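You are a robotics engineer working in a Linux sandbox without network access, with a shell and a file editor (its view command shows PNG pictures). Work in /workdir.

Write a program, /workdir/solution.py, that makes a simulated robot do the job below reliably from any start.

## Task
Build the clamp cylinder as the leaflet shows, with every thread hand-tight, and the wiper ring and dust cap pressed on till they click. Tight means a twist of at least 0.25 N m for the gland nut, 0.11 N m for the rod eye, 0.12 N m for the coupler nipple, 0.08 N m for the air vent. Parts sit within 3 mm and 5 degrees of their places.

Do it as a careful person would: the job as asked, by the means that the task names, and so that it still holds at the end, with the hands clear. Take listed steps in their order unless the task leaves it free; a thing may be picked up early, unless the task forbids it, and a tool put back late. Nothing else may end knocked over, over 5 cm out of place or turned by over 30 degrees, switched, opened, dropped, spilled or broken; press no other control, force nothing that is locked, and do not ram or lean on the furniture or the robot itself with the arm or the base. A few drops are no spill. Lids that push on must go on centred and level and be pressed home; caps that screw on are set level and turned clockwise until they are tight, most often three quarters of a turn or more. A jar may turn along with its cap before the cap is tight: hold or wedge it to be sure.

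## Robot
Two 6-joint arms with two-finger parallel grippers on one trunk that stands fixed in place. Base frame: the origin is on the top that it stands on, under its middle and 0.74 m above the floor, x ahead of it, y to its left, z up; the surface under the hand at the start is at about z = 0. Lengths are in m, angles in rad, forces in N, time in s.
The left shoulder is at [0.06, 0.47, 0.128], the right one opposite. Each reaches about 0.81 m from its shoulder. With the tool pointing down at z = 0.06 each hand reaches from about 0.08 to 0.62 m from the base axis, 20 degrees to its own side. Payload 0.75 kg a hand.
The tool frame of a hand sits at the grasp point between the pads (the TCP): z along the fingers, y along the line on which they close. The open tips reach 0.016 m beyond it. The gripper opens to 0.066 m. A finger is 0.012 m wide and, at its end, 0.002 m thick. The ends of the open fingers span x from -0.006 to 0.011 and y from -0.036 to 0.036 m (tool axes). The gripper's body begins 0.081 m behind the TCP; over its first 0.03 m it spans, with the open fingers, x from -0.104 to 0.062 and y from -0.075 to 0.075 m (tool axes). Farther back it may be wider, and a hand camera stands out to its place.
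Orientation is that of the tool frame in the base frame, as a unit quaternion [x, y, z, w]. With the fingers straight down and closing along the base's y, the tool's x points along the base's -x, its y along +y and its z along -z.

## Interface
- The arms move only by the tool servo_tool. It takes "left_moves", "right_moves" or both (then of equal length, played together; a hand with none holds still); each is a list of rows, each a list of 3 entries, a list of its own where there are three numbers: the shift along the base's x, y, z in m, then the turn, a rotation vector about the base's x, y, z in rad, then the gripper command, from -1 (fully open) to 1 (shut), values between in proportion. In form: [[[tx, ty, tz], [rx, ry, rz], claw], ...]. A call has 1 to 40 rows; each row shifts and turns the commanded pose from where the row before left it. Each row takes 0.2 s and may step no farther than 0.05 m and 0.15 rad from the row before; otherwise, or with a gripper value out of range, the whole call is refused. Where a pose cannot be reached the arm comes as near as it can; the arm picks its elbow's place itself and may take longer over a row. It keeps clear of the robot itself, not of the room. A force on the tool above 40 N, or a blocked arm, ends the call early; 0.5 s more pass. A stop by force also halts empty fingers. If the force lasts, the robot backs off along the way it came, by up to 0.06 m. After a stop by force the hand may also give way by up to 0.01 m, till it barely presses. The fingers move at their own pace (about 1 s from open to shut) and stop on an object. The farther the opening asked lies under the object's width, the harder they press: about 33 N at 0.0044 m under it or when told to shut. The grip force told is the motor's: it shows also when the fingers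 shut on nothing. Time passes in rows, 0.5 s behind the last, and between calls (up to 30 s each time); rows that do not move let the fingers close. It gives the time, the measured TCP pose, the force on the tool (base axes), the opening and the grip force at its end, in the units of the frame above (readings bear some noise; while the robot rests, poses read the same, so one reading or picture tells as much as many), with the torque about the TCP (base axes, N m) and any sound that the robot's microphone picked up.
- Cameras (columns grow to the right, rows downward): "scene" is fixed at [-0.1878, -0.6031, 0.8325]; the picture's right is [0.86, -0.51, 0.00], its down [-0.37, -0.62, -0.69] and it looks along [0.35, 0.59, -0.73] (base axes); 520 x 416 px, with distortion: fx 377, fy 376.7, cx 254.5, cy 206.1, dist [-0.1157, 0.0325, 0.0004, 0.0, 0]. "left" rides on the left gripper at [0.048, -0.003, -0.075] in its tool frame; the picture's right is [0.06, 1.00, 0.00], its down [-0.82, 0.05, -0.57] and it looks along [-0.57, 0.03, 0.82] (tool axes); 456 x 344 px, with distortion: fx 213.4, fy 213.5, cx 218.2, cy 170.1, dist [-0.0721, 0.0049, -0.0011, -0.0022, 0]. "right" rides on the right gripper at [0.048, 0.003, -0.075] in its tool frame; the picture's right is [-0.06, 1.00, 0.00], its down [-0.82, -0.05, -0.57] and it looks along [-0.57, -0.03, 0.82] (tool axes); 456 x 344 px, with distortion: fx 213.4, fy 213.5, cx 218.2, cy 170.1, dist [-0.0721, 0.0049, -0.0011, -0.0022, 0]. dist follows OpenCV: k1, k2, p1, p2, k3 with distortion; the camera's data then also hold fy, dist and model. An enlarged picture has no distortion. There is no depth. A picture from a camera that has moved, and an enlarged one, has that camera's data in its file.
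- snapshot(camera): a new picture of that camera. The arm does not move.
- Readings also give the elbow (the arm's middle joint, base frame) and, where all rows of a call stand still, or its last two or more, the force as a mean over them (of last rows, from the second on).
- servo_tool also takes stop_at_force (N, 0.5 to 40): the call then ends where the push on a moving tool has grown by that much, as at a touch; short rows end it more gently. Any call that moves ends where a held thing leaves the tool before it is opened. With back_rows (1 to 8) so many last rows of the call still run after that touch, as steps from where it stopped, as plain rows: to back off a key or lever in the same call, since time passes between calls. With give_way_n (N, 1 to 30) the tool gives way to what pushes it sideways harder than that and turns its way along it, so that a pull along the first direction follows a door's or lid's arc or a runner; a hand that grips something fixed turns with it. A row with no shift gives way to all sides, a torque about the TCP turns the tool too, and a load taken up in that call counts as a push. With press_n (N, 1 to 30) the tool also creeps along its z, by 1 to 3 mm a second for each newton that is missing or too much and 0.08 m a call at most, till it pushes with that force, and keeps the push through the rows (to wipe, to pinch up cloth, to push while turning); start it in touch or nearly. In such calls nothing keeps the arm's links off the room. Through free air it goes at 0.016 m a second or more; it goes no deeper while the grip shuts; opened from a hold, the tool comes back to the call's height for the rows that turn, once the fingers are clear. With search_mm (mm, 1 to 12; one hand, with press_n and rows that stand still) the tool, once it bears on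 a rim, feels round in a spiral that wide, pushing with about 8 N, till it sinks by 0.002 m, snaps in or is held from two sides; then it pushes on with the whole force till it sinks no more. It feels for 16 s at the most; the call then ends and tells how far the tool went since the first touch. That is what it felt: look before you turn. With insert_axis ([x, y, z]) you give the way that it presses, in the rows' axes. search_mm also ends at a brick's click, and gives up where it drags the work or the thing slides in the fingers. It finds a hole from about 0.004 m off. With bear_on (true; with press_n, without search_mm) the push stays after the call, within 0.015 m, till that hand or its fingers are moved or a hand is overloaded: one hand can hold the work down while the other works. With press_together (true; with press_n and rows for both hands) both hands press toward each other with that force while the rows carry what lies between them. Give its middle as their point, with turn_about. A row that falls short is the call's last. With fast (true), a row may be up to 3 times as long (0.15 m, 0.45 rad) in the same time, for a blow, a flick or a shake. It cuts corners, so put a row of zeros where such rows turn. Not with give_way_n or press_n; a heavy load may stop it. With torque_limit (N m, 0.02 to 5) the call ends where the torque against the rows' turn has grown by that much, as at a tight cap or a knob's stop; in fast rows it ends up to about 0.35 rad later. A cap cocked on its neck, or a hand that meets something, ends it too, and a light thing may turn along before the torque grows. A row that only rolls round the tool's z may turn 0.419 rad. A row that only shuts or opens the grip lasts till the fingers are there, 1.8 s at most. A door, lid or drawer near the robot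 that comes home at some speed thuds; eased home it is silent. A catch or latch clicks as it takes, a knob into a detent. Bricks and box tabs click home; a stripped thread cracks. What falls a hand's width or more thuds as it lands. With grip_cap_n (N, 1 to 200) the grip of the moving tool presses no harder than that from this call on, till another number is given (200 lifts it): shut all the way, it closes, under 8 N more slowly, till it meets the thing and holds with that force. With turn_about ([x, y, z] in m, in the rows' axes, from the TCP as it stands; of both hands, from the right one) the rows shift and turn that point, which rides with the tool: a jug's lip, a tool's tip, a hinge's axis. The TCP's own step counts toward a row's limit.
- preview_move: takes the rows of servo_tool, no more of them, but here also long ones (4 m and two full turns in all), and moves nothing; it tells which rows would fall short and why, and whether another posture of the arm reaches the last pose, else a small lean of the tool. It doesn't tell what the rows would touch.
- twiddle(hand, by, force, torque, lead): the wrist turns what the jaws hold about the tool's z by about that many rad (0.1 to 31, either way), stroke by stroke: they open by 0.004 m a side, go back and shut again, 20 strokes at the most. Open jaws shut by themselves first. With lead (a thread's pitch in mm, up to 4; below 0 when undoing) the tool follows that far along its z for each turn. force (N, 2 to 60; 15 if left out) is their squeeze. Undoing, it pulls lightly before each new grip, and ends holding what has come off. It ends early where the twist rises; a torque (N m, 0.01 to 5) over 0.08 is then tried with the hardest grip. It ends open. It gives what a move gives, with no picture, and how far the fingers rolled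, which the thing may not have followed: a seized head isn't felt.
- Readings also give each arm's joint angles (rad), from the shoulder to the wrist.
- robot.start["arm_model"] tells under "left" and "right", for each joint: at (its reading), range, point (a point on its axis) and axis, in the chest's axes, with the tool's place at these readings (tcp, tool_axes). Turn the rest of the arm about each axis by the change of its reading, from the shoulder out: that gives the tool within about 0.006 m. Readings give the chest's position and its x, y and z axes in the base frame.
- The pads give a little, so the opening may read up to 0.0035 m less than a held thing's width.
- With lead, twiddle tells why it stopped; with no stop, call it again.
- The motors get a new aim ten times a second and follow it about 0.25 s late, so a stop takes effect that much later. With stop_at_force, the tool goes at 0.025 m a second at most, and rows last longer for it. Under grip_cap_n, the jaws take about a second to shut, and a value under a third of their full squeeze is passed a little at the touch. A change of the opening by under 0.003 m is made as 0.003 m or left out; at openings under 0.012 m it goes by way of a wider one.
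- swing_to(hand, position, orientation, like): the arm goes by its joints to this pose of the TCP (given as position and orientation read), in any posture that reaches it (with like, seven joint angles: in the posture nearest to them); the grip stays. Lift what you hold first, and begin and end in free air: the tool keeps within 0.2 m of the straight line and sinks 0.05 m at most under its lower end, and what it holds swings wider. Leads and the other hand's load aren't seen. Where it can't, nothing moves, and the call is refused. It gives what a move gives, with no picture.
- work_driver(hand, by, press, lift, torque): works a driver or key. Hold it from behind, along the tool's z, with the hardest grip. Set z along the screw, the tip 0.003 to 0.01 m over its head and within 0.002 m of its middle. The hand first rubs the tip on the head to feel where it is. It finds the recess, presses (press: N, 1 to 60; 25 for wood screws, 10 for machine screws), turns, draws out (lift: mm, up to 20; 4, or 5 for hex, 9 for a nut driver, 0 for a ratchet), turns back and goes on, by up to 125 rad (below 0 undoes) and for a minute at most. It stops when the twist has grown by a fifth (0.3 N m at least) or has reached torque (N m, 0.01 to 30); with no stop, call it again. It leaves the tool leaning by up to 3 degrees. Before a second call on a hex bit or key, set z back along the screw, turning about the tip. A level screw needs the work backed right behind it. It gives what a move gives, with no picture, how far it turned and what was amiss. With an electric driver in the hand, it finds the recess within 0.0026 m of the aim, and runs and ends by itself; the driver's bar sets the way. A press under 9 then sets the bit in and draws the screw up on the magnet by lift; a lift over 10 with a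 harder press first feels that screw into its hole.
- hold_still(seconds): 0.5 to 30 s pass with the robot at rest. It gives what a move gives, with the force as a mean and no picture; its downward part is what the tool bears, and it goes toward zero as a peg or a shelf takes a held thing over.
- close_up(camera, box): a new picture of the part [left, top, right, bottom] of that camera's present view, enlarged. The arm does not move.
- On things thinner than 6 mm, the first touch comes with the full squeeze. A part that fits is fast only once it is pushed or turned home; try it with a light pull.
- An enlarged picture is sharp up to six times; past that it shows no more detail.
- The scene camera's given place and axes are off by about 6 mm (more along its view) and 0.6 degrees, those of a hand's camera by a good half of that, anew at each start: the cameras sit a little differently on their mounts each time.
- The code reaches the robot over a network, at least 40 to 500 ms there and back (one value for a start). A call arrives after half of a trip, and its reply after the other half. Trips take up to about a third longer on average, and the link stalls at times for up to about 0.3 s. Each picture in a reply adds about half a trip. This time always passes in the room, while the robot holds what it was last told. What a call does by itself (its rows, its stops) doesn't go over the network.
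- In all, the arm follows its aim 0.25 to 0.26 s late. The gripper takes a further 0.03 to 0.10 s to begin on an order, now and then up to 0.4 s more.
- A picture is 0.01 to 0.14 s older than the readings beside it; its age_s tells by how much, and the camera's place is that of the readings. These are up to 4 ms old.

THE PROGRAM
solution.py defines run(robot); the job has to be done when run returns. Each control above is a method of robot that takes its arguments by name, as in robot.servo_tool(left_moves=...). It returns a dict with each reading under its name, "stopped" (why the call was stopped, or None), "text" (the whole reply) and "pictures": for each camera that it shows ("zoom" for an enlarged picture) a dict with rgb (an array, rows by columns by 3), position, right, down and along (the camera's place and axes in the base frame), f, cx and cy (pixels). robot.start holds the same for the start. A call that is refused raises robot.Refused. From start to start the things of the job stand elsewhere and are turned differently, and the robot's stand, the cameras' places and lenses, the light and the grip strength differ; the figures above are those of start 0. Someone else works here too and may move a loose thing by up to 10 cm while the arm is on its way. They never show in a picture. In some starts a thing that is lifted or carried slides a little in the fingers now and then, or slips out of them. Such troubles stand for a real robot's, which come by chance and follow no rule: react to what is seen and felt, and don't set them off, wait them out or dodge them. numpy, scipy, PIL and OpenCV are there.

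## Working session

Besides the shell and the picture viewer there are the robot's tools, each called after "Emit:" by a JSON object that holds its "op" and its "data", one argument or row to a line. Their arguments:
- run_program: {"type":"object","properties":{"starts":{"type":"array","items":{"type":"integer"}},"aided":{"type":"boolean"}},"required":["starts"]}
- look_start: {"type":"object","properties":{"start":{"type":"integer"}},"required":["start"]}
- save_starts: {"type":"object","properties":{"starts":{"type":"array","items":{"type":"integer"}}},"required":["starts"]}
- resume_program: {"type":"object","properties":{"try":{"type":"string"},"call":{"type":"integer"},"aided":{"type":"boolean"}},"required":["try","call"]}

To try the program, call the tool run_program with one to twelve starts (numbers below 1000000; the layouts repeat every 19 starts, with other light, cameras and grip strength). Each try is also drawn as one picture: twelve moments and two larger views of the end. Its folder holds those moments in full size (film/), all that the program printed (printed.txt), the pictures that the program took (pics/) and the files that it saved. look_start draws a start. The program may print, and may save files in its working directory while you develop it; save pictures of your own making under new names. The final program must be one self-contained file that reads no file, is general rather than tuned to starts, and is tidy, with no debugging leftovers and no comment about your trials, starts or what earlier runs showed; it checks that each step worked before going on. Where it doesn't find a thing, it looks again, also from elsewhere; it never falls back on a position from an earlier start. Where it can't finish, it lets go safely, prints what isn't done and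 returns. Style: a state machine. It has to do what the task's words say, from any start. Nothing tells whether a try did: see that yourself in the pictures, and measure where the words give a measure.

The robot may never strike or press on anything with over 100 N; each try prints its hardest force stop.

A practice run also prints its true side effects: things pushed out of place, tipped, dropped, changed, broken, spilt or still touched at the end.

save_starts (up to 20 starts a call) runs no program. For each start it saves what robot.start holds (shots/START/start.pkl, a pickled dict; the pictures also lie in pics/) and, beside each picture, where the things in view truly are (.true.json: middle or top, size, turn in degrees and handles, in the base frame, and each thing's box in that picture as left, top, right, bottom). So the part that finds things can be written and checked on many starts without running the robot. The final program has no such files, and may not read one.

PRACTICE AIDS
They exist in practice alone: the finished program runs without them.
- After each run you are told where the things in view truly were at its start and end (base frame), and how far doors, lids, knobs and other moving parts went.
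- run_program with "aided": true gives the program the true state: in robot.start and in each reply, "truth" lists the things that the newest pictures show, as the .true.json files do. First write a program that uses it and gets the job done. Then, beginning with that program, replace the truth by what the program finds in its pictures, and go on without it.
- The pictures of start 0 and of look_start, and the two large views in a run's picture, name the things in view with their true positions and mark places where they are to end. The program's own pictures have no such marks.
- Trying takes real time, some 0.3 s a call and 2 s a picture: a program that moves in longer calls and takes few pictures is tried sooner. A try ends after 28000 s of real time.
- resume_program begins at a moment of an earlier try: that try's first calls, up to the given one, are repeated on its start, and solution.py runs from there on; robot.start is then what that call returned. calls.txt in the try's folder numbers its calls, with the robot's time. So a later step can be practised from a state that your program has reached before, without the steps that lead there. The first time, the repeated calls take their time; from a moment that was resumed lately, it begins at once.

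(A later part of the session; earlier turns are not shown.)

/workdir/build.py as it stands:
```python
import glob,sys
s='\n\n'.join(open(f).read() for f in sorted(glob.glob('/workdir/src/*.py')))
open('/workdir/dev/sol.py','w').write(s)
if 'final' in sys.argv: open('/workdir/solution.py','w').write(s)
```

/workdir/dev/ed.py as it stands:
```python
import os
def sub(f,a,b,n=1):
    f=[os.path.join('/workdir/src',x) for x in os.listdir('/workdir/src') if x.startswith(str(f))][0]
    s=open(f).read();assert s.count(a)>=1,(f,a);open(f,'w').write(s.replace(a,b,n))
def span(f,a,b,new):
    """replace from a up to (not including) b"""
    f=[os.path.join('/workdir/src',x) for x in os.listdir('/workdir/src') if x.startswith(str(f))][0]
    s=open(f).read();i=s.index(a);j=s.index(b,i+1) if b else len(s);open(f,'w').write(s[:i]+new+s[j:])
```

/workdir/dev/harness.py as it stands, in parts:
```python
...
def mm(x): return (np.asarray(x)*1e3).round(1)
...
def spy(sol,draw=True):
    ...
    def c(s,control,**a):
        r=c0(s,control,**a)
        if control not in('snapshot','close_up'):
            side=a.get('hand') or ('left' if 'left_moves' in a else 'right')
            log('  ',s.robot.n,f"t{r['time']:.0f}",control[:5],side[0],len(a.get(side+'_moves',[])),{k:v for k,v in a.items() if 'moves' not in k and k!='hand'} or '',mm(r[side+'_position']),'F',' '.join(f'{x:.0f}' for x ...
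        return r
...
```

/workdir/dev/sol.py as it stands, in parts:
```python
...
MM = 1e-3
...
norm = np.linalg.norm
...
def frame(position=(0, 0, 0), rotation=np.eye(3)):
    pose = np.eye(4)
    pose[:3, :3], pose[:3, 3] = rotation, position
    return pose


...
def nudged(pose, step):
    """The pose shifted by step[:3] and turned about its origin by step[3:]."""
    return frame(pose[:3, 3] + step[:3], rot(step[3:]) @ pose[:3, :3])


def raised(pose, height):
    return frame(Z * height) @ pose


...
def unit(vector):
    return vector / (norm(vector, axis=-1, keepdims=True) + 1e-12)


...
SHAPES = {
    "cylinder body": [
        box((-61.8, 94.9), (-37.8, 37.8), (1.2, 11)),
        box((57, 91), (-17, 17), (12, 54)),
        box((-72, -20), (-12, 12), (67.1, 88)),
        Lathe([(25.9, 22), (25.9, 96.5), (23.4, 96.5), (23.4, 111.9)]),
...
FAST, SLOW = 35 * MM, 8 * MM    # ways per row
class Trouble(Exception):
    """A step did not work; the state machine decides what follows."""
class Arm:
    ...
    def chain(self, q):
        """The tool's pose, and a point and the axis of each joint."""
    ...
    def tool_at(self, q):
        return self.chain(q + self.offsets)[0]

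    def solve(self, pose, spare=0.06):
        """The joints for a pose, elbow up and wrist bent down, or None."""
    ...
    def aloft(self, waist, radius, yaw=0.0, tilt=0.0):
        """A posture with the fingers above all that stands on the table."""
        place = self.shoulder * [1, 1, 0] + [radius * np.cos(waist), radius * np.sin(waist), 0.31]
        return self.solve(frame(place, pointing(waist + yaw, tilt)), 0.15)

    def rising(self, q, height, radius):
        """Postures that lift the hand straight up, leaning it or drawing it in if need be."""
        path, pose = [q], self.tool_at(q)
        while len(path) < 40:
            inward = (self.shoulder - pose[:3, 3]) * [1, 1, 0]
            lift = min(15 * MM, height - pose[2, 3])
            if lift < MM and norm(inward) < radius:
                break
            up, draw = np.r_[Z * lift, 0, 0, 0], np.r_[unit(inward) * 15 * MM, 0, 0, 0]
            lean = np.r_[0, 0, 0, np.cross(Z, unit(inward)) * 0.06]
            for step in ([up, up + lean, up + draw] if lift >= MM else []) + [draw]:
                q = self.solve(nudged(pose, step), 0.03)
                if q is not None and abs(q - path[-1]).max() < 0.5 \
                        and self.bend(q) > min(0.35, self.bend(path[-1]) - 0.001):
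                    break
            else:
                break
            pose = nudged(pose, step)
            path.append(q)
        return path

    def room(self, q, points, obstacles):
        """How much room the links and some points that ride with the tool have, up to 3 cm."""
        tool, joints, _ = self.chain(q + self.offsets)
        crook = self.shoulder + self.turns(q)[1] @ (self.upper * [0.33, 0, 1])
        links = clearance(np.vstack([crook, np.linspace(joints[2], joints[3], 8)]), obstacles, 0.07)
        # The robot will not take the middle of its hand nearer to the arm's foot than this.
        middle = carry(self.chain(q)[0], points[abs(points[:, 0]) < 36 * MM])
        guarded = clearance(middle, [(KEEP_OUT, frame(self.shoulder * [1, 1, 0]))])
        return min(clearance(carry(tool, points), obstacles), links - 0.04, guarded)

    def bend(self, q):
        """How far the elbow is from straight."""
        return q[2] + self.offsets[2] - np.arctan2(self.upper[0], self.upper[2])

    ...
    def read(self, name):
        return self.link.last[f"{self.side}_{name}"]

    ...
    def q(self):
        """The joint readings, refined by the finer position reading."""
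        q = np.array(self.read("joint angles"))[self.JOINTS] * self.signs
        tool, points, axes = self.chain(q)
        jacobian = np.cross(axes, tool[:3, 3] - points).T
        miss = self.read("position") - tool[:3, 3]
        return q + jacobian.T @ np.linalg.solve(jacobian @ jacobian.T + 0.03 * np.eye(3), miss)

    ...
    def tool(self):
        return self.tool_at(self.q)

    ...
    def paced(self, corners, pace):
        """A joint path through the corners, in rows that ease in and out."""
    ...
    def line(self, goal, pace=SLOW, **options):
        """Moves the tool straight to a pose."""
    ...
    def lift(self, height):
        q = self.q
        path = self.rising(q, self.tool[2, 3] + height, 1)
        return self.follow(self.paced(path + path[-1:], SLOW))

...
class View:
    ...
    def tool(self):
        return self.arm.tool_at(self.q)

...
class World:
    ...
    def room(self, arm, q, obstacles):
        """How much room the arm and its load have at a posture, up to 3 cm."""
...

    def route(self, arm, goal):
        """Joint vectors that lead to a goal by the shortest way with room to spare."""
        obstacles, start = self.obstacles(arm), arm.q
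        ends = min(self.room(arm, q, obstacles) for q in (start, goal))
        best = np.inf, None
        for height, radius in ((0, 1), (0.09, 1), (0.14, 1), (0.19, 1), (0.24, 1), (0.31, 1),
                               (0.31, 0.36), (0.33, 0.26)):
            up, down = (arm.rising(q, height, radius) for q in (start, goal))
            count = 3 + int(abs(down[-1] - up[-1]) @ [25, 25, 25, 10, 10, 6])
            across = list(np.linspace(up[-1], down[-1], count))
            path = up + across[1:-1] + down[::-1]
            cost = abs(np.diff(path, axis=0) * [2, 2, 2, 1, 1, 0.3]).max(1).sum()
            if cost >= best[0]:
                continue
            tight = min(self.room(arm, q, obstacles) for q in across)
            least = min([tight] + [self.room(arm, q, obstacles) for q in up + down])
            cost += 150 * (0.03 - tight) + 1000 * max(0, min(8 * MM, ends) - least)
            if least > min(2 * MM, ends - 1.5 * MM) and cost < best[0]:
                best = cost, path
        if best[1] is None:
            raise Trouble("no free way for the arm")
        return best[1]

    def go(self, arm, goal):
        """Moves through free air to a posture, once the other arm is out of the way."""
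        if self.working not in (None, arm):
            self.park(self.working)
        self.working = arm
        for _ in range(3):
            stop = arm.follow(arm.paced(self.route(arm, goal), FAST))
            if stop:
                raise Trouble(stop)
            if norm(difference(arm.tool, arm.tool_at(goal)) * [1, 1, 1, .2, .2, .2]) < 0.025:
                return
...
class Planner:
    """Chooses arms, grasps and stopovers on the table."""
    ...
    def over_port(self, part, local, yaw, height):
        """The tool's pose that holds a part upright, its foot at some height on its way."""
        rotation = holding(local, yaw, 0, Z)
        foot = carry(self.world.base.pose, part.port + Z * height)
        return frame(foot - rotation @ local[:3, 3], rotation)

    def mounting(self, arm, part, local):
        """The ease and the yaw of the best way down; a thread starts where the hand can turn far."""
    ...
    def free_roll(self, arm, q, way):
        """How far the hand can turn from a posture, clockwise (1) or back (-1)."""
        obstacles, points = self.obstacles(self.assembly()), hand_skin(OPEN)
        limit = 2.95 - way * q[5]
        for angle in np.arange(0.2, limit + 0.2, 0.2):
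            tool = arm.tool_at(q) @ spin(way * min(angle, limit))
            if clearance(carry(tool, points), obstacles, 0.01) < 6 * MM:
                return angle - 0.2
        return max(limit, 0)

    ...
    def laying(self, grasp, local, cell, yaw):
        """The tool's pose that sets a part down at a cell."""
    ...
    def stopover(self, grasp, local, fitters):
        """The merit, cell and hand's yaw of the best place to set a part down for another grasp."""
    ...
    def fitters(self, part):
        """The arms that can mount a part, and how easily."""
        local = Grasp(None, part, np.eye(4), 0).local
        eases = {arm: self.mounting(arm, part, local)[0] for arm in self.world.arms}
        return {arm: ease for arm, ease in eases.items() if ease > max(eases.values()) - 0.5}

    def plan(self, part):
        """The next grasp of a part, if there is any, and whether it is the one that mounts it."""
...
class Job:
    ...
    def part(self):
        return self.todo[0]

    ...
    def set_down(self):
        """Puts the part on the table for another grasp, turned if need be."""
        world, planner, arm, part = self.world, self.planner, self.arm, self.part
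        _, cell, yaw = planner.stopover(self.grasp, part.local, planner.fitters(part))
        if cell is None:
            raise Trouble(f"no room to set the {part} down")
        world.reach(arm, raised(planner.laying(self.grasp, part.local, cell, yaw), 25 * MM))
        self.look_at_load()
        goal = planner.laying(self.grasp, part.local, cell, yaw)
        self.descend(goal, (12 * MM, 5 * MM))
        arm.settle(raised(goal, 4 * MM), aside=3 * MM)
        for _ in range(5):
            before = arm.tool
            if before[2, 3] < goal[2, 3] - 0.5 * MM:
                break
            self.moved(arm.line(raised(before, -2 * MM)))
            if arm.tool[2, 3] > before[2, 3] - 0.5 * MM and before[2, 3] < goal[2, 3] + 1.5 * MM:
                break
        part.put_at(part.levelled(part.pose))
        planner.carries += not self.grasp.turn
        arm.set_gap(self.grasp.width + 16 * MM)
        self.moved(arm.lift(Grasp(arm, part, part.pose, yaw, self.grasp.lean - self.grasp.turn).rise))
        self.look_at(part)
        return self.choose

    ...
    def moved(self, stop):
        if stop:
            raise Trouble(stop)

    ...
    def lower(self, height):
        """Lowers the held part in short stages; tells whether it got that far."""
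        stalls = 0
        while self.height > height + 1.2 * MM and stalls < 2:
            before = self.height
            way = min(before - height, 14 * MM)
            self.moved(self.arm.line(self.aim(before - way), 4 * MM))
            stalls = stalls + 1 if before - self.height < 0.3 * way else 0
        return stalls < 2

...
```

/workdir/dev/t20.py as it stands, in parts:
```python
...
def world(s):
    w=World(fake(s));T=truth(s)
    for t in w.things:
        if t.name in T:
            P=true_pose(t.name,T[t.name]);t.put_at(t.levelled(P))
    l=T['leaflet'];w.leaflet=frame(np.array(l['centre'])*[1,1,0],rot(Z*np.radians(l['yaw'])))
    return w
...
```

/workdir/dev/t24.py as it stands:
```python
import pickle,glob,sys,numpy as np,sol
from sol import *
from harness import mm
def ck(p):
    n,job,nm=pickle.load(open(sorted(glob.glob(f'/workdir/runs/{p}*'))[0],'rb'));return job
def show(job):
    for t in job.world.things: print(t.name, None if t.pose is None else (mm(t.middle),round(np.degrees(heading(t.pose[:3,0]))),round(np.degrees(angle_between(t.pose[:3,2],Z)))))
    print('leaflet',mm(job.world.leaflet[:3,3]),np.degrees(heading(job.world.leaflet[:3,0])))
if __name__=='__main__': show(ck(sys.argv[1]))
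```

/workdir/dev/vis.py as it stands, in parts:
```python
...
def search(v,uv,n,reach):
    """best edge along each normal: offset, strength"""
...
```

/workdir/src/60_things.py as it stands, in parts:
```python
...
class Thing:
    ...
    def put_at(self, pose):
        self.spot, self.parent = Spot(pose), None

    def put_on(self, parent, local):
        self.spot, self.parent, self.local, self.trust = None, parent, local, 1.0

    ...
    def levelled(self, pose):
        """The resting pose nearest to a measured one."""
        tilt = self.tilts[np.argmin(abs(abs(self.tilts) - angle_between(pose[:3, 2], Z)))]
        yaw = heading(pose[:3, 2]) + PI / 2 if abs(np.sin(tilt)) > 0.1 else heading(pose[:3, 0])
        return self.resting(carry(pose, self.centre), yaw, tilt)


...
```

```bash
cd /workdir/dev; sed -n 1085,1128p ../runs/046_start1/dbg.txt | cut -c1-200; cat > t32.py <<'E'
from t24 import *
job=ck(sys.argv[1] if len(sys.argv)>1 else '046_start1/ck_0767');w=job.world;pl=job.planner;arm=job.arm;part=job.part
for t in w.things: t.shape=SHAPES[t.name]
m,cell,yaw=pl.stopover(job.grasp,part.local,pl.fitters(part));print(m,cell,yaw)
goal=arm.solve(raised(pl.laying(job.grasp,part.local,cell,yaw),25*MM),.03)
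print('start',arm.q.round(2),'goal',goal.round(2))
obstacles,start=w.obstacles(arm),arm.q
print([mm(w.room(arm,q,obstacles)) for q in (start,goal)])
for height, radius in ((0, 1), (0.09, 1), (0.14, 1), (0.19, 1), (0.24, 1), (0.31, 1),(0.31, 0.36), (0.33, 0.26)):
    up, down = (arm.rising(q, height, radius) for q in (start, goal))
    count = 3 + int(abs(down[-1] - up[-1]) @ [25, 25, 25, 10, 10, 6])
    across = list(np.linspace(up[-1], down[-1], count))
    print(height,radius,len(up),len(down),mm(arm.tool_at(up[-1])[:3,3]),up[-1].round(2),mm(arm.tool_at(down[-1])[:3,3]),down[-1].round(2))
    for nm,P in(('up',up),('ac',across),('dn',down)): print('   ',nm,[int(1e3*w.room(arm,q,obstacles)) for q in P][::1 if nm!='ac' else 3])
E
python3 t32.py
```

```text
   737 t1442 servo r 6  [ 418.  -168.2  180.1] F -1 -2 -3 Tz -0.04 roll -0.059 gap 43.2 0   
== check wiper ring call 737 t1442 [ 414.7 -174.5  130.1] tilt 1.3
   zoom 738 cylinder body q1.09 e0.75 n132 [ 420.3 -164.    56.4] [-0.1  0.4 -0.1  0.7  9.1  1.8]
   739 MOUNTED wiper ring True e [0.78] n [149] [  0.8  -1.1 130.6] axis [  5.5 -11.1 999.9] change [ 0.8 -1.1  0.5 26.2 23.5 -3.5]
== choose rod eye call 739 t1442 [  -6.9 -192.6   14.1] tilt 97.0
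   plan right yaw 3.12 lean 0 turn 0.0 ease 0.88 gap 53.8 mounts False cpu 2.2
== pick rod eye call 739 t1442 [  -6.9 -192.6   14.1] tilt 97.0
   740 t1453 servo r 29  [  21.  -189.2   63.7] F 1 1 2 Tz 0.07 roll -1.401 gap 54.0 0   
   zoom 741 rod eye q1.09 e0.60 n323 [  19.3 -192.2   13.7] [  0.5   1.1   2.7  -0.   -2.8 -11.4]
   742 t1455 servo r 4  [  21.6 -190.5   32.2] F -2 0 2 Tz 0.02 roll -1.398 gap 54.0 0   
   743 t1456 servo r 1  [  22.6 -190.1   24.4] F 0 2 3 Tz 0.01 roll -1.395 gap 54.0 0   
   744 t1457 servo r 1  [  22.6 -190.4   20.3] F 1 1 2 Tz 0.0 roll -1.395 gap 54.0 0   
     settled True [0.2 0.1 5.2 2.4 0.  1. ] -> [ 0.2 -0.3  1.1  2.6  0.1  1.1] in 1
   745 t1459 servo r 2 {'grip_cap_n': 200} [  22.8 -191.1   19.2] F -0 -0 1 Tz 0.07 roll -1.389 gap 32.8 33   
   746 t1461 servo r 8  [  23.6 -193.6   54. ] F -1 -1 -6 Tz -0.07 roll -1.393 gap 32.8 33   
   747 HELD rod eye True e [0.57, 0.56, 0.57, 0.24, 0.38, 0.09, 0.3] n [293, 291] [-31.8   0.    1.2] axis [994.1   5.4 108.4] change [ 0.9 -0.1 -1.9 19.  15.3 11.1]
== set_down rod eye call 747 t1461 [  -5.1 -195.5   50.8] tilt 96.0
   748 t1472 servo r 35  [ -19.1 -192.2   47.4] F -0 1 0 Tz 0.03 roll 2.393 gap 32.8 33   
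   749 HELD rod eye True e [0.59, 0.59, 0.58, 0.36, 0.36] n [285, 281] [-31.9   0.4   1.4] axis [993.9  -6.9 110.4] change [ -0.1   0.4   0.1   8.   -2.  -11.5]
   750 t1475 servo r 3  [ -18.6 -194.2   28.9] F 1 1 1 Tz 0.05 roll 2.409 gap 32.8 33   
   751 t1476 servo r 1  [ -18.8 -194.1   20.8] F 0 1 2 Tz -0.05 roll 2.407 gap 32.8 33   
     settled True [-0.2  0.5 -0.3  0.3 -0.5 -2.8] -> [-0.2  0.5 -0.3  0.3 -0.5 -2.8] in 0
   752 t1477 servo r 1  [ -18.8 -194.3   19.8] F -0 0 6 Tz -0.07 roll 2.405 gap 32.8 33   
   753 t1478 servo r 1  [ -18.9 -194.3   19.8] F 0 -2 9 Tz -0.09 roll 2.402 gap 32.8 33   
   754 t1479 servo r 1  [ -18.9 -194.3   19.7] F 0 -3 15 Tz 0.02 roll 2.4 gap 32.8 34   
   755 t1480 servo r 1  [ -19.  -194.2   19.7] F 1 -4 21 Tz 0.06 roll 2.398 gap 32.8 33   
   756 t1481 servo r 1  [ -19.  -194.2   19.7] F 3 -8 29 Tz 0.01 roll 2.398 gap 32.8 33   
   757 t1483 servo r 2  [ -14.5 -187.5   20.4] F 7 -3 19 Tz 0.13 roll 2.396 gap 49.0 0   
   758 t1485 servo r 8  [ -16.4 -197.1   48.2] F 1 0 -4 Tz 0.05 roll 2.396 gap 49.7 0   
   zoom 759 rod eye q0.92 e0.58 n315 [  -9.4 -199.7   13.5] [  0.7  -0.5   2.3   3.7  12.4 -20.6]
== choose rod eye call 759 t1485 [  13.7 -213.3   14.1] tilt 97.0
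   plan right yaw -0.53 lean 0.87 turn 1.6 ease 0.72 gap 53.8 mounts False cpu 0.3
== pick rod eye call 759 t1485 [  13.7 -213.3   14.1] tilt 97.0
   760 t1490 servo r 12  [ -28.  -193.5   62.5] F 0 -0 2 Tz -0.04 roll 2.777 gap 53.6 0   
   zoom 761 rod eye q0.86 e0.68 n269 [ -11.  -200.    13.2] [  -4.    -2.1    1.9   -1.5   16.3 -107.6]
   762 t1492 servo r 4  [ -23.6 -193.1   31.7] F 0 1 3 Tz -0.01 roll 2.815 gap 53.6 0   
   763 t1494 servo r 2  [ -21.8 -193.7   22.7] F -1 1 2 Tz 0.04 roll 2.822 gap 53.6 0   
   764 t1495 servo r 1  [ -21.9 -193.9   18.4] F -1 -0 7 Tz -0.06 roll 2.831 gap 53.6 0   
     settled True [ 1.1  0.3  5.2 -3.1 -0.2 -2.5] -> [ 1.   0.1  0.9 -1.  -4.5 -3.3] in 1
   765 t1496 servo r 2 {'grip_cap_n': 200} [ -23.3 -195.4   18.3] F -1 0 4 Tz -0.05 roll 2.833 gap 32.8 33   
   766 t1499 servo r 7  [ -22.3 -197.3   51.2] F -0 -0 -4 Tz 0.03 roll 2.801 gap 32.8 33   
   767 HELD rod eye True e [0.55, 0.22, 0.56, 0.08, 0.17, 0.1, 0.14, 0.56] n [331, 295] [-20.    0.4  30.3] axis [ 711.9  -12.3 -702.2] change [  0.5   0.3  -2.  -17.3  24.7   4.2]
== set_down rod eye call 767 t1499 [  11.9 -215.8   48.2] tilt 95.8
!! TROUBLE set_down no free way for the arm
1.3538647558199484 [-0.01 -0.2   0.01] 2.0943951023931953
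start [ 2.1   0.44  1.83 -0.34  1.67  2.8 ] goal [ 1.92  0.43  1.75 -0.11  1.72 -0.11]
[np.float64(30.0), np.float64(21.9)]
0 1 1 1 [ -19.  -196.9   52.1] [ 2.1   0.44  1.83 -0.34  1.67  2.8 ] [ -13.8 -193.5   60.6] [ 1.92  0.43  1.75 -0.11  1.72 -0.11]
    up [30]
    ac [30, 30, 29, 28, 9, 0, -3, -4, 0, 20]
    dn [21]
0.09 1 4 3 [ -19.  -196.9   90. ] [ 2.1   0.37  1.8  -0.35  1.77  2.76] [ -13.8 -193.5   90. ] [ 1.92  0.38  1.73 -0.12  1.8  -0.12]
    up [30, 30, 30, 30]
    ac [30, 30, 30, 30, 12, -5, -5, -10, 5, 15]
    dn [21, 18, 15]
0.14 1 7 7 [ -19.  -196.9  140. ] [ 2.1   0.28  1.73 -0.37  1.9   2.71] [ -13.8 -193.5  140. ] [ 1.92  0.3   1.66 -0.12  1.94 -0.14]
    up [30, 30, 30, 30, 30, 30, 30]
    ac [30, 30, 30, 30, 21, -2, -8, -11, -2, 4]
    dn [21, 18, 15, 11, 8, 4, 3]
0.19 1 11 10 [ -19.  -196.9  190. ] [ 2.1   0.22  1.64 -0.39  2.04  2.64] [ -13.8 -193.5  190. ] [ 1.92  0.25  1.56 -0.13  2.09 -0.17]
    up [30, 30, 30, 30, 30, 30, 30, 30, 30, 30, 30]
    ac [30, 30, 30, 30, 30, 11, -10, -10, -14, 0]
    dn [21, 18, 15, 11, 8, 4, 1, 0, -2, -3]
0.24 1 14 13 [ -19.  -196.9  240. ] [ 2.11  0.16  1.54 -0.43  2.14  2.6 ] [ -13.8 -193.5  240. ] [ 1.93  0.16  1.47 -0.15  2.16 -0.17]
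    up [30, 30, 30, 30, 30, 30, 30, 30, 30, 30, 30, 30, 30, 30]
    ac [30, 30, 30, 30, 30, 24, -1, -5, -8, 4]
    dn [21, 18, 15, 11, 8, 4, 1, 0, -2, -3, -3, 6, 4]
0.31 1 20 18 [  -6.5 -240.2  292.1] [ 2.16 -0.08  1.61 -0.44  2.17  2.66] [ -13.8 -193.5  310. ] [ 1.94  0.01  1.33 -0.17  2.15 -0.16]
    up [30, 30, 30, 30, 30, 30, 30, 30, 30, 30, 30, 30, 30, 30, 30, 30, 30, 30, 30, 30]
    ac [30, 30, 30, 30, 30, 30, 30, 30, 30, 30, 25, 26, 21]
    dn [21, 18, 15, 11, 8, 4, 1, 0, -2, -3, -3, 6, 4, 1, 1, 6, 13, 21]
0.31 0.36 20 18 [  -6.5 -240.2  292.1] [ 2.16 -0.08  1.61 -0.44  2.17  2.66] [ -13.8 -193.5  310. ] [ 1.94  0.01  1.33 -0.17  2.15 -0.16]
    up [30, 30, 30, 30, 30, 30, 30, 30, 30, 30, 30, 30, 30, 30, 30, 30, 30, 30, 30, 30]
    ac [30, 30, 30, 30, 30, 30, 30, 30, 30, 30, 25, 26, 21]
    dn [21, 18, 15, 11, 8, 4, 1, 0, -2, -3, -3, 6, 4, 1, 1, 6, 13, 21]
0.33 0.26 20 21 [  -6.5 -240.2  292.1] [ 2.16 -0.08  1.61 -0.44  2.17  2.66] [  -6.  -222.4  330. ] [ 1.95 -0.11  1.39 -0.17  2.15 -0.14]
    up [30, 30, 30, 30, 30, 30, 30, 30, 30, 30, 30, 30, 30, 30, 30, 30, 30, 30, 30, 30]
    ac [30, 30, 30, 30, 30, 30, 30, 30, 30, 30, 30, 30]
    dn [21, 18, 15, 11, 8, 4, 1, 0, -2, -3, -3, 6, 4, 1, 1, 6, 13, 22, 30, 30, 30]
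```

```bash
cd /workdir/dev; cat t20.py | head -80; grep -n "TROUBLE" ../runs/046_start*/dbg.txt | grep -v "start1/" | cut -c1-160; python3 - <<'E'
from t24 import *
job=ck('046_start1/ck_0767');print(job.arm.limits)
import time
w=job.world;o=w.obstacles(job.arm);t=time.time()
for _ in range(100): w.room(job.arm,job.arm.q,o)
print((time.time()-t)/100)
E
```

```text
from lab import *
import sys,time
def world(s):
    w=World(fake(s));T=truth(s)
    for t in w.things:
        if t.name in T:
            P=true_pose(t.name,T[t.name]);t.put_at(t.levelled(P))
    l=T['leaflet'];w.leaflet=frame(np.array(l['centre'])*[1,1,0],rot(Z*np.radians(l['yaw'])))
    return w
for s in map(int,sys.argv[1:] if __name__=="__main__" else []):
    w=world(s);pl=Planner(w);out=[];t0=time.time()
    for p in w.parts:
        if p.pose is None: continue
        o=p.name.split()[-1]+':'
        for k in range(5):
            try: g,m=pl.plan(p)
            except Trouble as e: o+=str(e);break
            o+=g.arm.side[0].upper()+('t' if g.turn else 'l' if g.lean else 'e' if abs(g.local[1,2])>.5 else '')+'%.1f'%g.ease
            F=pl.fitters(p)
            if m: o+='>%.1f'%F[g.arm];break
            local=g.local
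            me,cell,yaw=pl.stopover(g,local,F);p.put_at(p.levelled(pl.laying(g,local,cell,yaw)@local));o+='(%.1f)'%me
        p.put_on(w.base,frame(p.port+Z*p.seat));out.append(o)
    print(s,'%.0fs'%(time.time()-t0),' '.join(out),flush=True)
../runs/046_start0/dbg.txt:299:!! TROUBLE pick stopped in row 6 (right hand): the held thing left the tool; the commanded pose is now the measured one
../runs/046_start0/dbg.txt:338:!! TROUBLE pick the coupler nipple is not where it was
../runs/046_start0/dbg.txt:388:!! TROUBLE pick stopped in row 8 (left hand): the held thing left the tool; the commanded pose is now the measured one
../runs/046_start0/dbg.txt:644:!! TROUBLE pick the fingers did not close on the dust cap
../runs/046_start0/dbg.txt:653:!! TROUBLE pick the dust cap is not where it was
../runs/046_start0/dbg.txt:887:!! TROUBLE pick no free way for the arm
../runs/046_start0/dbg.txt:1193:!! TROUBLE set_down stopped in row 36 (right hand): the held thing left the tool; the commanded pose is now the measured one
../runs/046_start0/dbg.txt:1252:!! TROUBLE pick the rod eye is not where it was
../runs/046_start0/dbg.txt:1350:!! TROUBLE pick the fingers did not close on the rod eye
../runs/046_start0/dbg.txt:1360:!! TROUBLE pick the rod eye is not where it was
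../runs/046_start0/dbg.txt:1425:!! TROUBLE choose the rod eye is nowhere to be seen
../runs/046_start0/dbg.txt:1434:!! TROUBLE check the rod eye is not in its place
../runs/046_start0/dbg.txt:1501:!! TROUBLE choose the rod eye is nowhere to be seen
../runs/046_start0/dbg.txt:1510:!! TROUBLE check the rod eye is not in its place
../runs/046_start10/dbg.txt:319:!! TROUBLE regrip something is in the hand's way
../runs/046_start10/dbg.txt:377:!! TROUBLE regrip something is in the hand's way
../runs/046_start10/dbg.txt:470:!! TROUBLE regrip something is in the hand's way
../runs/046_start10/dbg.txt:1168:!! TROUBLE pick the wiper ring is not where it was
../runs/046_start10/dbg.txt:1259:!! TROUBLE pick something is in the hand's way
../runs/046_start10/dbg.txt:1269:!! TROUBLE pick something is in the hand's way
../runs/046_start10/dbg.txt:1477:!! TROUBLE check no free way for the arm
../runs/046_start3/dbg.txt:290:!! TROUBLE pick the coupler nipple is not where it was
../runs/046_start3/dbg.txt:1159:!! TROUBLE regrip the hand cannot get at the rod eye
../runs/046_start3/dbg.txt:1167:!! TROUBLE check the rod eye is not in its place
../runs/046_start3/dbg.txt:1221:!! TROUBLE choose the rod eye is nowhere to be seen
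../runs/046_start9/dbg.txt:349:!! TROUBLE set_down stopped in row 26 (left hand): the held thing left the tool; the commanded pose is now the measured one
../runs/046_start9/dbg.txt:512:!! TROUBLE pick the dust cap is not where it was
../runs/046_start9/dbg.txt:1228:!! TROUBLE check no free way for the arm
../runs/046_start9/dbg.txt:1270:!! TROUBLE check no free way for the arm
[[-3.0543 -1.8151  0.0349 -3.0543 -1.8326 -3.0543]
 [ 3.0543  1.2217  3.1067  3.0543  2.1991  3.0543]]
0.002880856990814209
```

```bash
cd /workdir/dev; cat > /tmp/e1.py <<'E'
from ed import *
span(40,'    def rising(','    def room(','''    def rising(self, q, height, radius=1.0, room=lambda q: 1.0):
        """Postures that lift the hand straight up.  If need be it leans, draws in or dodges for room."""
        path = [q]
        while len(path) < 40:
            pose = self.tool_at(path[-1])
            inward = (self.shoulder - pose[:3, 3]) * [1, 1, 0]
            lift, across = min(15 * MM, height - pose[2, 3]), np.cross(Z, unit(inward))
            if lift < MM and norm(inward) < radius:
                break
            up, draw, side = np.c_[[Z * lift, unit(inward) * 15 * MM, across * 15 * MM], np.zeros((3, 3))]
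            steps = [up, up + np.r_[0, 0, 0, across * 0.06], up + draw, draw, up + side, up - side, up - draw]
            options = [self.solve(nudged(pose, step), np.r_[[0.03] * 5, -1])
                       for step in (steps if lift >= MM else [draw])]
            options = [np.clip(q, *(self.limits * 0.99)) for q in options
                       if q is not None and abs(q - path[-1]).max() < 0.5
                       and self.bend(q) > min(0.35, self.bend(path[-1]) - 0.001)]
            if not options:
                break
            enough = min(12 * MM, room(path[-1]) - 0.3 * MM)
            path.append(options[0] if room(options[0]) > enough else
                        max(options, key=lambda q: min(room(q), enough)))
        return path

''')
sub(40,'''        q = self.q
        path = self.rising(q, self.tool[2, 3] + height, 1)
''','''        path = self.rising(self.q, self.tool[2, 3] + height)
''')
span(65,'    def route(','    def go(','''    def route(self, arm, goal):
        """Joint vectors that lead to a goal by the shortest way with room to spare."""
        obstacles, rooms, best = self.obstacles(arm), {}, (np.inf, None)

        def room(q):
            if tuple(q) not in rooms:
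                rooms[tuple(q)] = self.room(arm, q, obstacles)
            return rooms[tuple(q)]

        def up_to(way, height, radius):
            places = np.array([arm.tool_at(q)[:3, 3] for q in way])
            there = (places[:, 2] > height) & (norm((places - arm.shoulder)[:, :2], axis=1) < radius)
            return way[:1 + np.argmax(np.r_[there, True])]

        ways = [arm.rising(q, 0.32, 0.26, room) for q in (arm.q, goal)]
        ends = min(room(way[0]) for way in ways)
        for level in ((0, 1), (0.08, 1), (0.13, 1), (0.18, 1), (0.23, 1), (0.3, 1), (0.3, 0.36), (1, 1)):
            up, down = (up_to(way, *level) for way in ways)
            count = 3 + int(abs(down[-1] - up[-1]) @ [25, 25, 25, 10, 10, 6])
            across = list(np.linspace(up[-1], down[-1], count))
            path = up + across[1:-1] + down[::-1]
            cost = abs(np.diff(path, axis=0) * [2, 2, 2, 1, 1, 0.3]).max(1).sum()
            if cost >= best[0]:
                continue
            least = min(map(room, path))
            cost += 150 * (0.03 - min(map(room, across))) + 1000 * max(0, min(8 * MM, ends) - least)
            if least > min(2 * MM, ends - 1.5 * MM) and cost < best[0]:
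                best = cost, path
        if best[1] is None:
            raise Trouble("no free way for the arm")
        return best[1]

''')
sub(70,'limit = 2.95 - way * q[5]','limit = (2.8 if way > 0 else 2.95) - way * q[5]')
span(80,'        for _ in range(5):\n            before = arm.tool','        part.put_at(part.levelled','''        stalls = 0
        while arm.tool[2, 3] > goal[2, 3] - 0.5 * MM and stalls <= (arm.tool[2, 3] > goal[2, 3] + 1.5 * MM):
            before = arm.tool
            self.moved(arm.line(raised(before, -2 * MM)))
            stalls += arm.tool[2, 3] > before[2, 3] - 0.5 * MM
''')
E
PYTHONPATH=. python3 /tmp/e1.py; cd ..; python3 build.py; cd dev; cat > t33.py <<'E'
# offline: routes along the planned job
from t20 import *
def put(w,arm,q):
    r=w.link.last;full=np.zeros(7);full[arm.JOINTS]=q*arm.signs
    r[arm.side+'_joint angles']=list(full);r[arm.side+'_position']=list(arm.chain(q)[0][:3,3])
def gap(w,arm,g): w.link.last[arm.side+'_finger_gap']=g
for s in map(int,sys.argv[1:]):
    w=world(s);pl=Planner(w);bad=[];t0=time.time();N=0;T=0;L=0;least=1
    for a in w.arms: put(w,a,a.aloft(0,.25))
    def go(arm,q,tag):
        global N,T,L,least
        if w.working not in (None,arm): go(w.working,w.working.aloft(0,.25),tag+' park')
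        w.working=arm;t=time.time()
        try:
            P=w.route(arm,q);L+=len(arm.paced(P,FAST));o=w.obstacles(arm);R=[w.room(arm,x,o) for x in P]
            if min(R)<min(R[0],R[-1],8*MM)-MM: bad.append(tag+' tight %.0f'%(min(R)*1e3))
        except Trouble as e: bad.append(tag)
        N+=1;T+=time.time()-t;put(w,arm,q)
    for p in w.parts:
        if p.pose is None: continue
        nm=p.name.split()[-1]
        for k in range(5):
            g,m=pl.plan(p)
            if g is None: bad.append(nm+' noplan');break
            a=g.arm;gap(w,a,g.gap);go(a,a.solve(raised(g.tool,g.rise),.03),nm+' pick')
            put(w,a,a.solve(raised(g.tool,.04),0));gap(w,a,g.width);p.put_on(a,g.local)
            if m:
                e,yaw=pl.mounting(a,p,g.local);go(a,a.solve(pl.over_port(p,g.local,yaw,p.rims[0]+.012),.03),nm+' ins')
                put(w,a,a.solve(raised(pl.over_port(p,g.local,yaw,p.seat),.03),0));gap(w,a,p.width+.008);break
            me,cell,yaw=pl.stopover(g,g.local,pl.fitters(p));G=pl.laying(g,g.local,cell,yaw)
            go(a,a.solve(raised(G,.025),.03),nm+' down');p.put_at(p.levelled(G@g.local));gap(w,a,g.width+.016);put(w,a,a.solve(raised(G,.045),0))
        p.put_on(w.base,frame(p.port+Z*p.seat))
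    go(a,a.aloft(0,.25),'end')
    print(s,'%.0fs'%(time.time()-t0),N,'routes %.2fs each'%(T/N),'rows',L,bad,flush=True)
E
cat > /tmp/t.py <<'E'
from t24 import *
for c in('046_start1/ck_0767','046_start1/ck_0788'):
    job=ck(c);w=job.world;pl=job.planner;arm=job.arm;part=job.part
    for t in w.things: t.shape=SHAPES[t.name]
    m,cell,yaw=pl.stopover(job.grasp,part.local,pl.fitters(part))
    goal=arm.solve(raised(pl.laying(job.grasp,part.local,cell,yaw),25*MM),.03)
    P=w.route(arm,goal);o=w.obstacles(arm);print([int(1e3*w.room(arm,q,o)) for q in P]);print([int(1e3*arm.tool_at(q)[2,3]) for q in P])
E
PYTHONPATH=. python3 /tmp/t.py; ls ../shots | tr '\n' ' '; (python3 t33.py 0 1 2 3 4 5 6 7 8 9 > /tmp/a.txt 2>&1 &  python3 t33.py 10 11 12 13 14 15 16 17 18 > /tmp/b.txt 2>&1; wait); cat /tmp/a.txt /tmp/b.txt
```

```text
0 1 10 11 12 13 14 15 16 17 18 2 3 4 5 6 7 8 9 0 45s 40 routes 0.76s each rows 939 []
1 62s 51 routes 0.68s each rows 1181 []
2 71s 51 routes 0.64s each rows 1116 []
3 48s 44 routes 0.65s each rows 941 []
4 45s 45 routes 0.59s each rows 942 []
5 48s 46 routes 0.61s each rows 952 []
6 58s 49 routes 0.67s each rows 1091 []
7 55s 49 routes 0.62s each rows 1174 []
8 45s 40 routes 0.74s each rows 974 []
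9 88s 43 routes 0.69s each rows 943 []
10 83s 48 routes 0.69s each rows 945 []
11 75s 57 routes 0.64s each rows 1197 []
12 51s 35 routes 0.74s each rows 871 []
13 36s 31 routes 0.78s each rows 821 []
14 54s 43 routes 0.68s each rows 1001 []
15 52s 46 routes 0.64s each rows 1046 []
16 49s 44 routes 0.66s each rows 1044 []
17 57s 51 routes 0.60s each rows 1137 []
18 53s 49 routes 0.64s each rows 1102 []Traceback (most recent call last):
  File "/tmp/t.py", line 1, in <module>
    from t24 import *
  File "/workdir/dev/t24.py", line 1, in <module>
    import pickle,glob,sys,numpy as np,sol
  File "/workdir/dev/sol.py", line 9, in <module>
    import cv2
ModuleNotFoundError: No module named 'cv2'
```

```bash
cd /workdir/dev; cp /tmp/t.py t34.py; python3 t34.py; sed -n 1135,1172p ../runs/046_start3/dbg.txt | cut -c1-190; ls ../runs/046_start3/v_* | tail -22 | xargs -n1 basename | tr '\n' ' '
```

```text
[30, 30, 30, 30, 30, 30, 30, 30, 30, 30, 30, 30, 30, 30, 30, 30, 30, 30, 30, 30, 30, 30, 30, 30, 30, 30, 30, 30, 30, 30, 30, 30, 30, 30, 30, 30, 30, 30, 30, 30, 30, 30, 30, 30, 30, 30, 30, 30, 30, 30, 30, 30, 30, 30, 28, 21, 16, 13, 13, 16, 18, 14, 13, 13, 13, 14, 15, 13, 15, 18, 21]
[52, 67, 82, 97, 112, 127, 142, 157, 172, 187, 202, 217, 232, 247, 247, 262, 277, 277, 277, 292, 292, 293, 293, 294, 295, 295, 296, 297, 297, 298, 299, 300, 300, 301, 302, 303, 304, 305, 306, 307, 307, 308, 309, 311, 312, 313, 314, 315, 316, 317, 318, 319, 319, 315, 300, 285, 270, 255, 240, 225, 210, 195, 180, 165, 150, 135, 120, 105, 90, 75, 60]
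[30, 30, 30, 30, 30, 30, 30, 30, 30, 30, 30, 30, 30, 30, 30, 30, 30, 30, 30, 30, 30, 30, 30, 30, 30, 30, 30, 30, 30, 30, 30, 30, 30, 30, 30, 28, 21, 16, 13, 13, 16, 18, 14, 13, 13, 13, 14, 15, 13, 15, 18, 21]
[293, 293, 294, 294, 295, 295, 296, 297, 297, 298, 299, 299, 300, 301, 302, 302, 303, 304, 305, 306, 307, 308, 309, 310, 311, 312, 313, 314, 315, 316, 317, 318, 319, 319, 315, 300, 285, 270, 255, 240, 225, 210, 195, 180, 165, 150, 135, 120, 105, 90, 75, 60]
   781 MOUNTED rod eye True e [0.61, 0.61, 0.61, 0.61] n [244, 245] [  1.1  -0.4 175.2] axis [   2.1   -0.5 1000. ] change [  1.1  -0.4   1.1  12.  -22.4  -0.1]
== regrip rod eye call 781 t1433 [112.2  84.4 175.2] tilt 0.1
   782 t1436 servo l 2  [113.8  81.  234.6] F -0 -1 2 Tz 0.04 roll 0.353 gap 31.9 0   
   783 t1437 servo l 2  [114.6  82.4 221.8] F 0 -2 2 Tz 0.06 roll 0.346 gap 31.9 0   
   784 t1438 servo l 1  [114.1  81.9 219.5] F 1 -1 2 Tz -0.03 roll 0.347 gap 31.9 0   
     settled True [ 0.7  0.5  3.3  1.1 -1.4 -1.5] -> [ 0.2  0.1  1.1 -0.5 -1.8 -2.2] in 1
   785 t1439 servo l 2 {'grip_cap_n': 200} [113.8  81.5 219.4] F -1 -1 2 Tz -0.02 roll 0.347 gap 15.7 33   
== fasten rod eye call 785 t1439 [112.   84.3 175.2] tilt 0.1
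== screw rod eye call 785 t1439 [112.   84.3 175.2] tilt 0.1
   786 t1446 servo l 23 {'torque_limit': 0.135, 'press_n': 10.0} [112.9  82.4 218. ] F -2 4 13 Tz 0.07 roll -2.786 gap 16.0 33   
   787 t1447 servo l 8 {'stop_at_force': 1} [112.7  83.3 217.7] F -0 6 0 Tz 0.03 roll -2.789 gap 16.0 33 stopped in row 1 (left hand): the force on the tool changed by as much as was asked; 
== let_go rod eye call 787 t1447 [112.1  83.4 173.5] tilt 1.5
   788 t1449 servo l 2  [112.6  83.4 217.7] F -0 0 0 Tz 0.0 roll -2.789 gap 31.9 0   
   789 t1451 servo l 6  [113.3  82.3 234.8] F 0 6 -3 Tz -0.08 roll -2.791 gap 31.9 0   
== check rod eye call 789 t1451 [111.6  83.4 173.5] tilt 1.5
   790 t1453 servo l 8  [114.   80.8 234. ] F 0 -1 -0 Tz -0.06 roll 0.342 gap 32.5 2   
   zoom 791 cylinder body q1.01 e0.67 n208 [114.3  94.3  57.3] [-0.3 -0.2  0.7  2.3  7.3  0. ]
   792 MOUNTED rod eye True e [0.25, 0.25, 0.25, 0.22, 0.15, 0.2, 0.13, 0.11, 0.1, 0.1, 0.07, 0.07, 0.11, 0.12, 0.1, 0.04, 0.13, 0.09, 0.11, 0.04, 0.17, 0.19, 0.17, 0.16, 0.66] n [245, 246] 
== regrip rod eye call 792 t1453 [112.   84.2 174.6] tilt 0.1
   793 t1458 servo l 4  [111.4  79.7 234. ] F -1 -2 2 Tz 0.1 roll -0.911 gap 32.5 2   
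   794 t1459 servo l 1  [111.6  81.1 234.1] F -1 3 0 Tz 0.02 roll -0.93 gap 32.5 2   
   795 t1461 servo l 2  [112.6  81.9 230.2] F -1 -3 14 Tz 0.01 roll -0.92 gap 33.9 9   
   796 t1462 servo l 1  [112.3  81.2 228. ] F -1 -0 26 Tz 0.05 roll -0.92 gap 35.3 17   
     settled False [-0.2  0.  12.3 -9.3  1.8  3. ] -> [ -0.5  -0.5  10.2 -22.5  -5.6  -0.6] in 1
!! TROUBLE regrip the hand cannot get at the rod eye
== recover rod eye call 796 t1462 [112.   84.2 174.6] tilt 0.1
   797 t1464 servo l 2  [114.9  81.  213.1] F 2 -1 2 Tz 0.0 roll -0.92 gap 51.2 0   
   798 t1466 servo l 6  [114.4  84.3 235.9] F 0 4 -3 Tz 0.02 roll -0.918 gap 51.2 0   
== check rod eye call 798 t1466 [112.   84.2 174.6] tilt 0.1
   799 t1468 servo l 8  [115.3  84.2 237.4] F -1 3 -2 Tz -0.06 roll 2.206 gap 51.2 0   
   zoom 800 cylinder body q1.11 e0.81 n202 [113.9  95.2  57.2] [-0.3  0.7  0.7 -4.6  5.2  3.6]
   801 MOUNTED rod eye False e [0.15, 0.16, 0.14, 0.17, 0.14, 0.17, 0.14, 0.08, 0.04, 0.05, 0.04, 0.03, 0.04, 0.04, 0.04, 0.07, 0.1, 0.1, 0.09, 0.14, 0.13, 0.11, 0.12, 0.14, 0.27, 0.09, 0.27
!! TROUBLE check the rod eye is not in its place
== recover rod eye call 801 t1468 
   802 t1472 servo l 2  [115.   83.9 239.4] F -0 5 -4 Tz -0.07 roll 2.213 gap 51.2 0   
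   803 t1474 servo l 6  [114.6  84.2 269.9] F -1 7 -4 Tz -0.01 roll 2.215 gap 51.2 0   
== choose rod eye call 803 t1474 
   804 t1477 servo l 8  [153.5 118.1 310.5] F 2 -6 4 Tz -0.01 roll 2.522 gap 51.2 0   
v_0780_cylinder_body.png v_0781_mounted_rod_eye.png v_0791_cylinder_body.png v_0792_mounted_rod_eye.png v_0800_cylinder_body.png v_0801_mounted_rod_eye.png v_0881_cylinder_body.png v_0882_mounted_rod_eye.png v_0893_cylinder_body.png v_0894_mounted_rod_eye.png v_0904_cylinder_body.png v_0905_mounted_rod_eye.png v_0916_cylinder_body.png v_0917_mounted_rod_eye.png v_0943_cylinder_body.png v_0944_mounted_rod_eye.png v_0970_cylinder_body.png v_0971_mounted_rod_eye.png v_0992_cylinder_body.png v_0993_mounted_rod_eye.png v_1002_cylinder_body.png v_1003_mounted_rod_eye.png 
```

```bash
cd /workdir/dev; python3 - <<'E'
import re,glob,collections
D=collections.defaultdict(list)
for f in glob.glob('../runs/046_*/dbg.txt'):
    L=open(f).read().split('\n')
    for i,l in enumerate(L):
        if l.startswith('== let_go'):
            nm=l.split(' call')[0][10:]
            z=[]
            for k in range(i-1,i+5):
                if k>i and L[k].startswith('=='): break
                m=re.search(r'servo.*?\[\s*\S+\s+\S+\s+([\d.]+)\s*\]',L[k])
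                if m: z.append(float(m.group(1)))
            if len(z)>=3: D[nm+(' relax' if 'stop_at_force' in L[i-1] else '')].append((round(z[-2]-z[0]),round(z[-1]-z[0])))
for k,v in D.items(): print(k,' '.join(f'{a}/{b}' for a,b in v[:28]))
E
```

```text
air vent relax 0/23 1/24 0/26 0/24 0/25 0/25 0/25 1/25 0/23 0/23 0/25 0/25 0/24 0/25 0/23 2/22
air vent 0/24 0/24 0/25 0/30 1/26 1/30 0/23 0/30 0/26 0/24 0/24 0/23 0/27 -1/22 0/24 -1/21 0/26 -1/25 -1/24 0/24 0/22 -1/23 0/22 0/24 0/30 0/22 0/22
coupler nipple relax 0/26 0/28 0/27 0/26 0/25 0/22 0/26 0/27 0/27 0/24 0/24 0/25 0/24
coupler nipple 0/28 1/29 0/27 1/28 0/28 0/26 0/26 0/22 0/23 0/21 0/25 0/29 -1/26 0/26 -2/27 0/26 0/25 0/25 0/26
dust cap relax 0/27 0/25 2/26 0/27 0/26 0/24
rod seal relax 0/24 0/26 0/11 0/23 0/22 0/26 0/25 0/29
gland nut relax 0/26 0/24 0/26 1/21 0/22
gland nut 1/29 0/27 0/26 0/26 0/26 0/24 0/32 0/27 0/27 0/23 0/23 0/25 0/29 0/30 0/30
wiper ring relax 0/26 0/25 0/26 0/24 0/28
rod eye relax 0/29 0/17 0/29 0/28 0/29 0/0 0/0 0/30 0/29 0/29 1/30 0/30 0/0 0/0 0/31 0/29 0/30 0/29 0/31 0/0 0/0
rod eye 0/26 0/28 0/32 2/34 0/30
```

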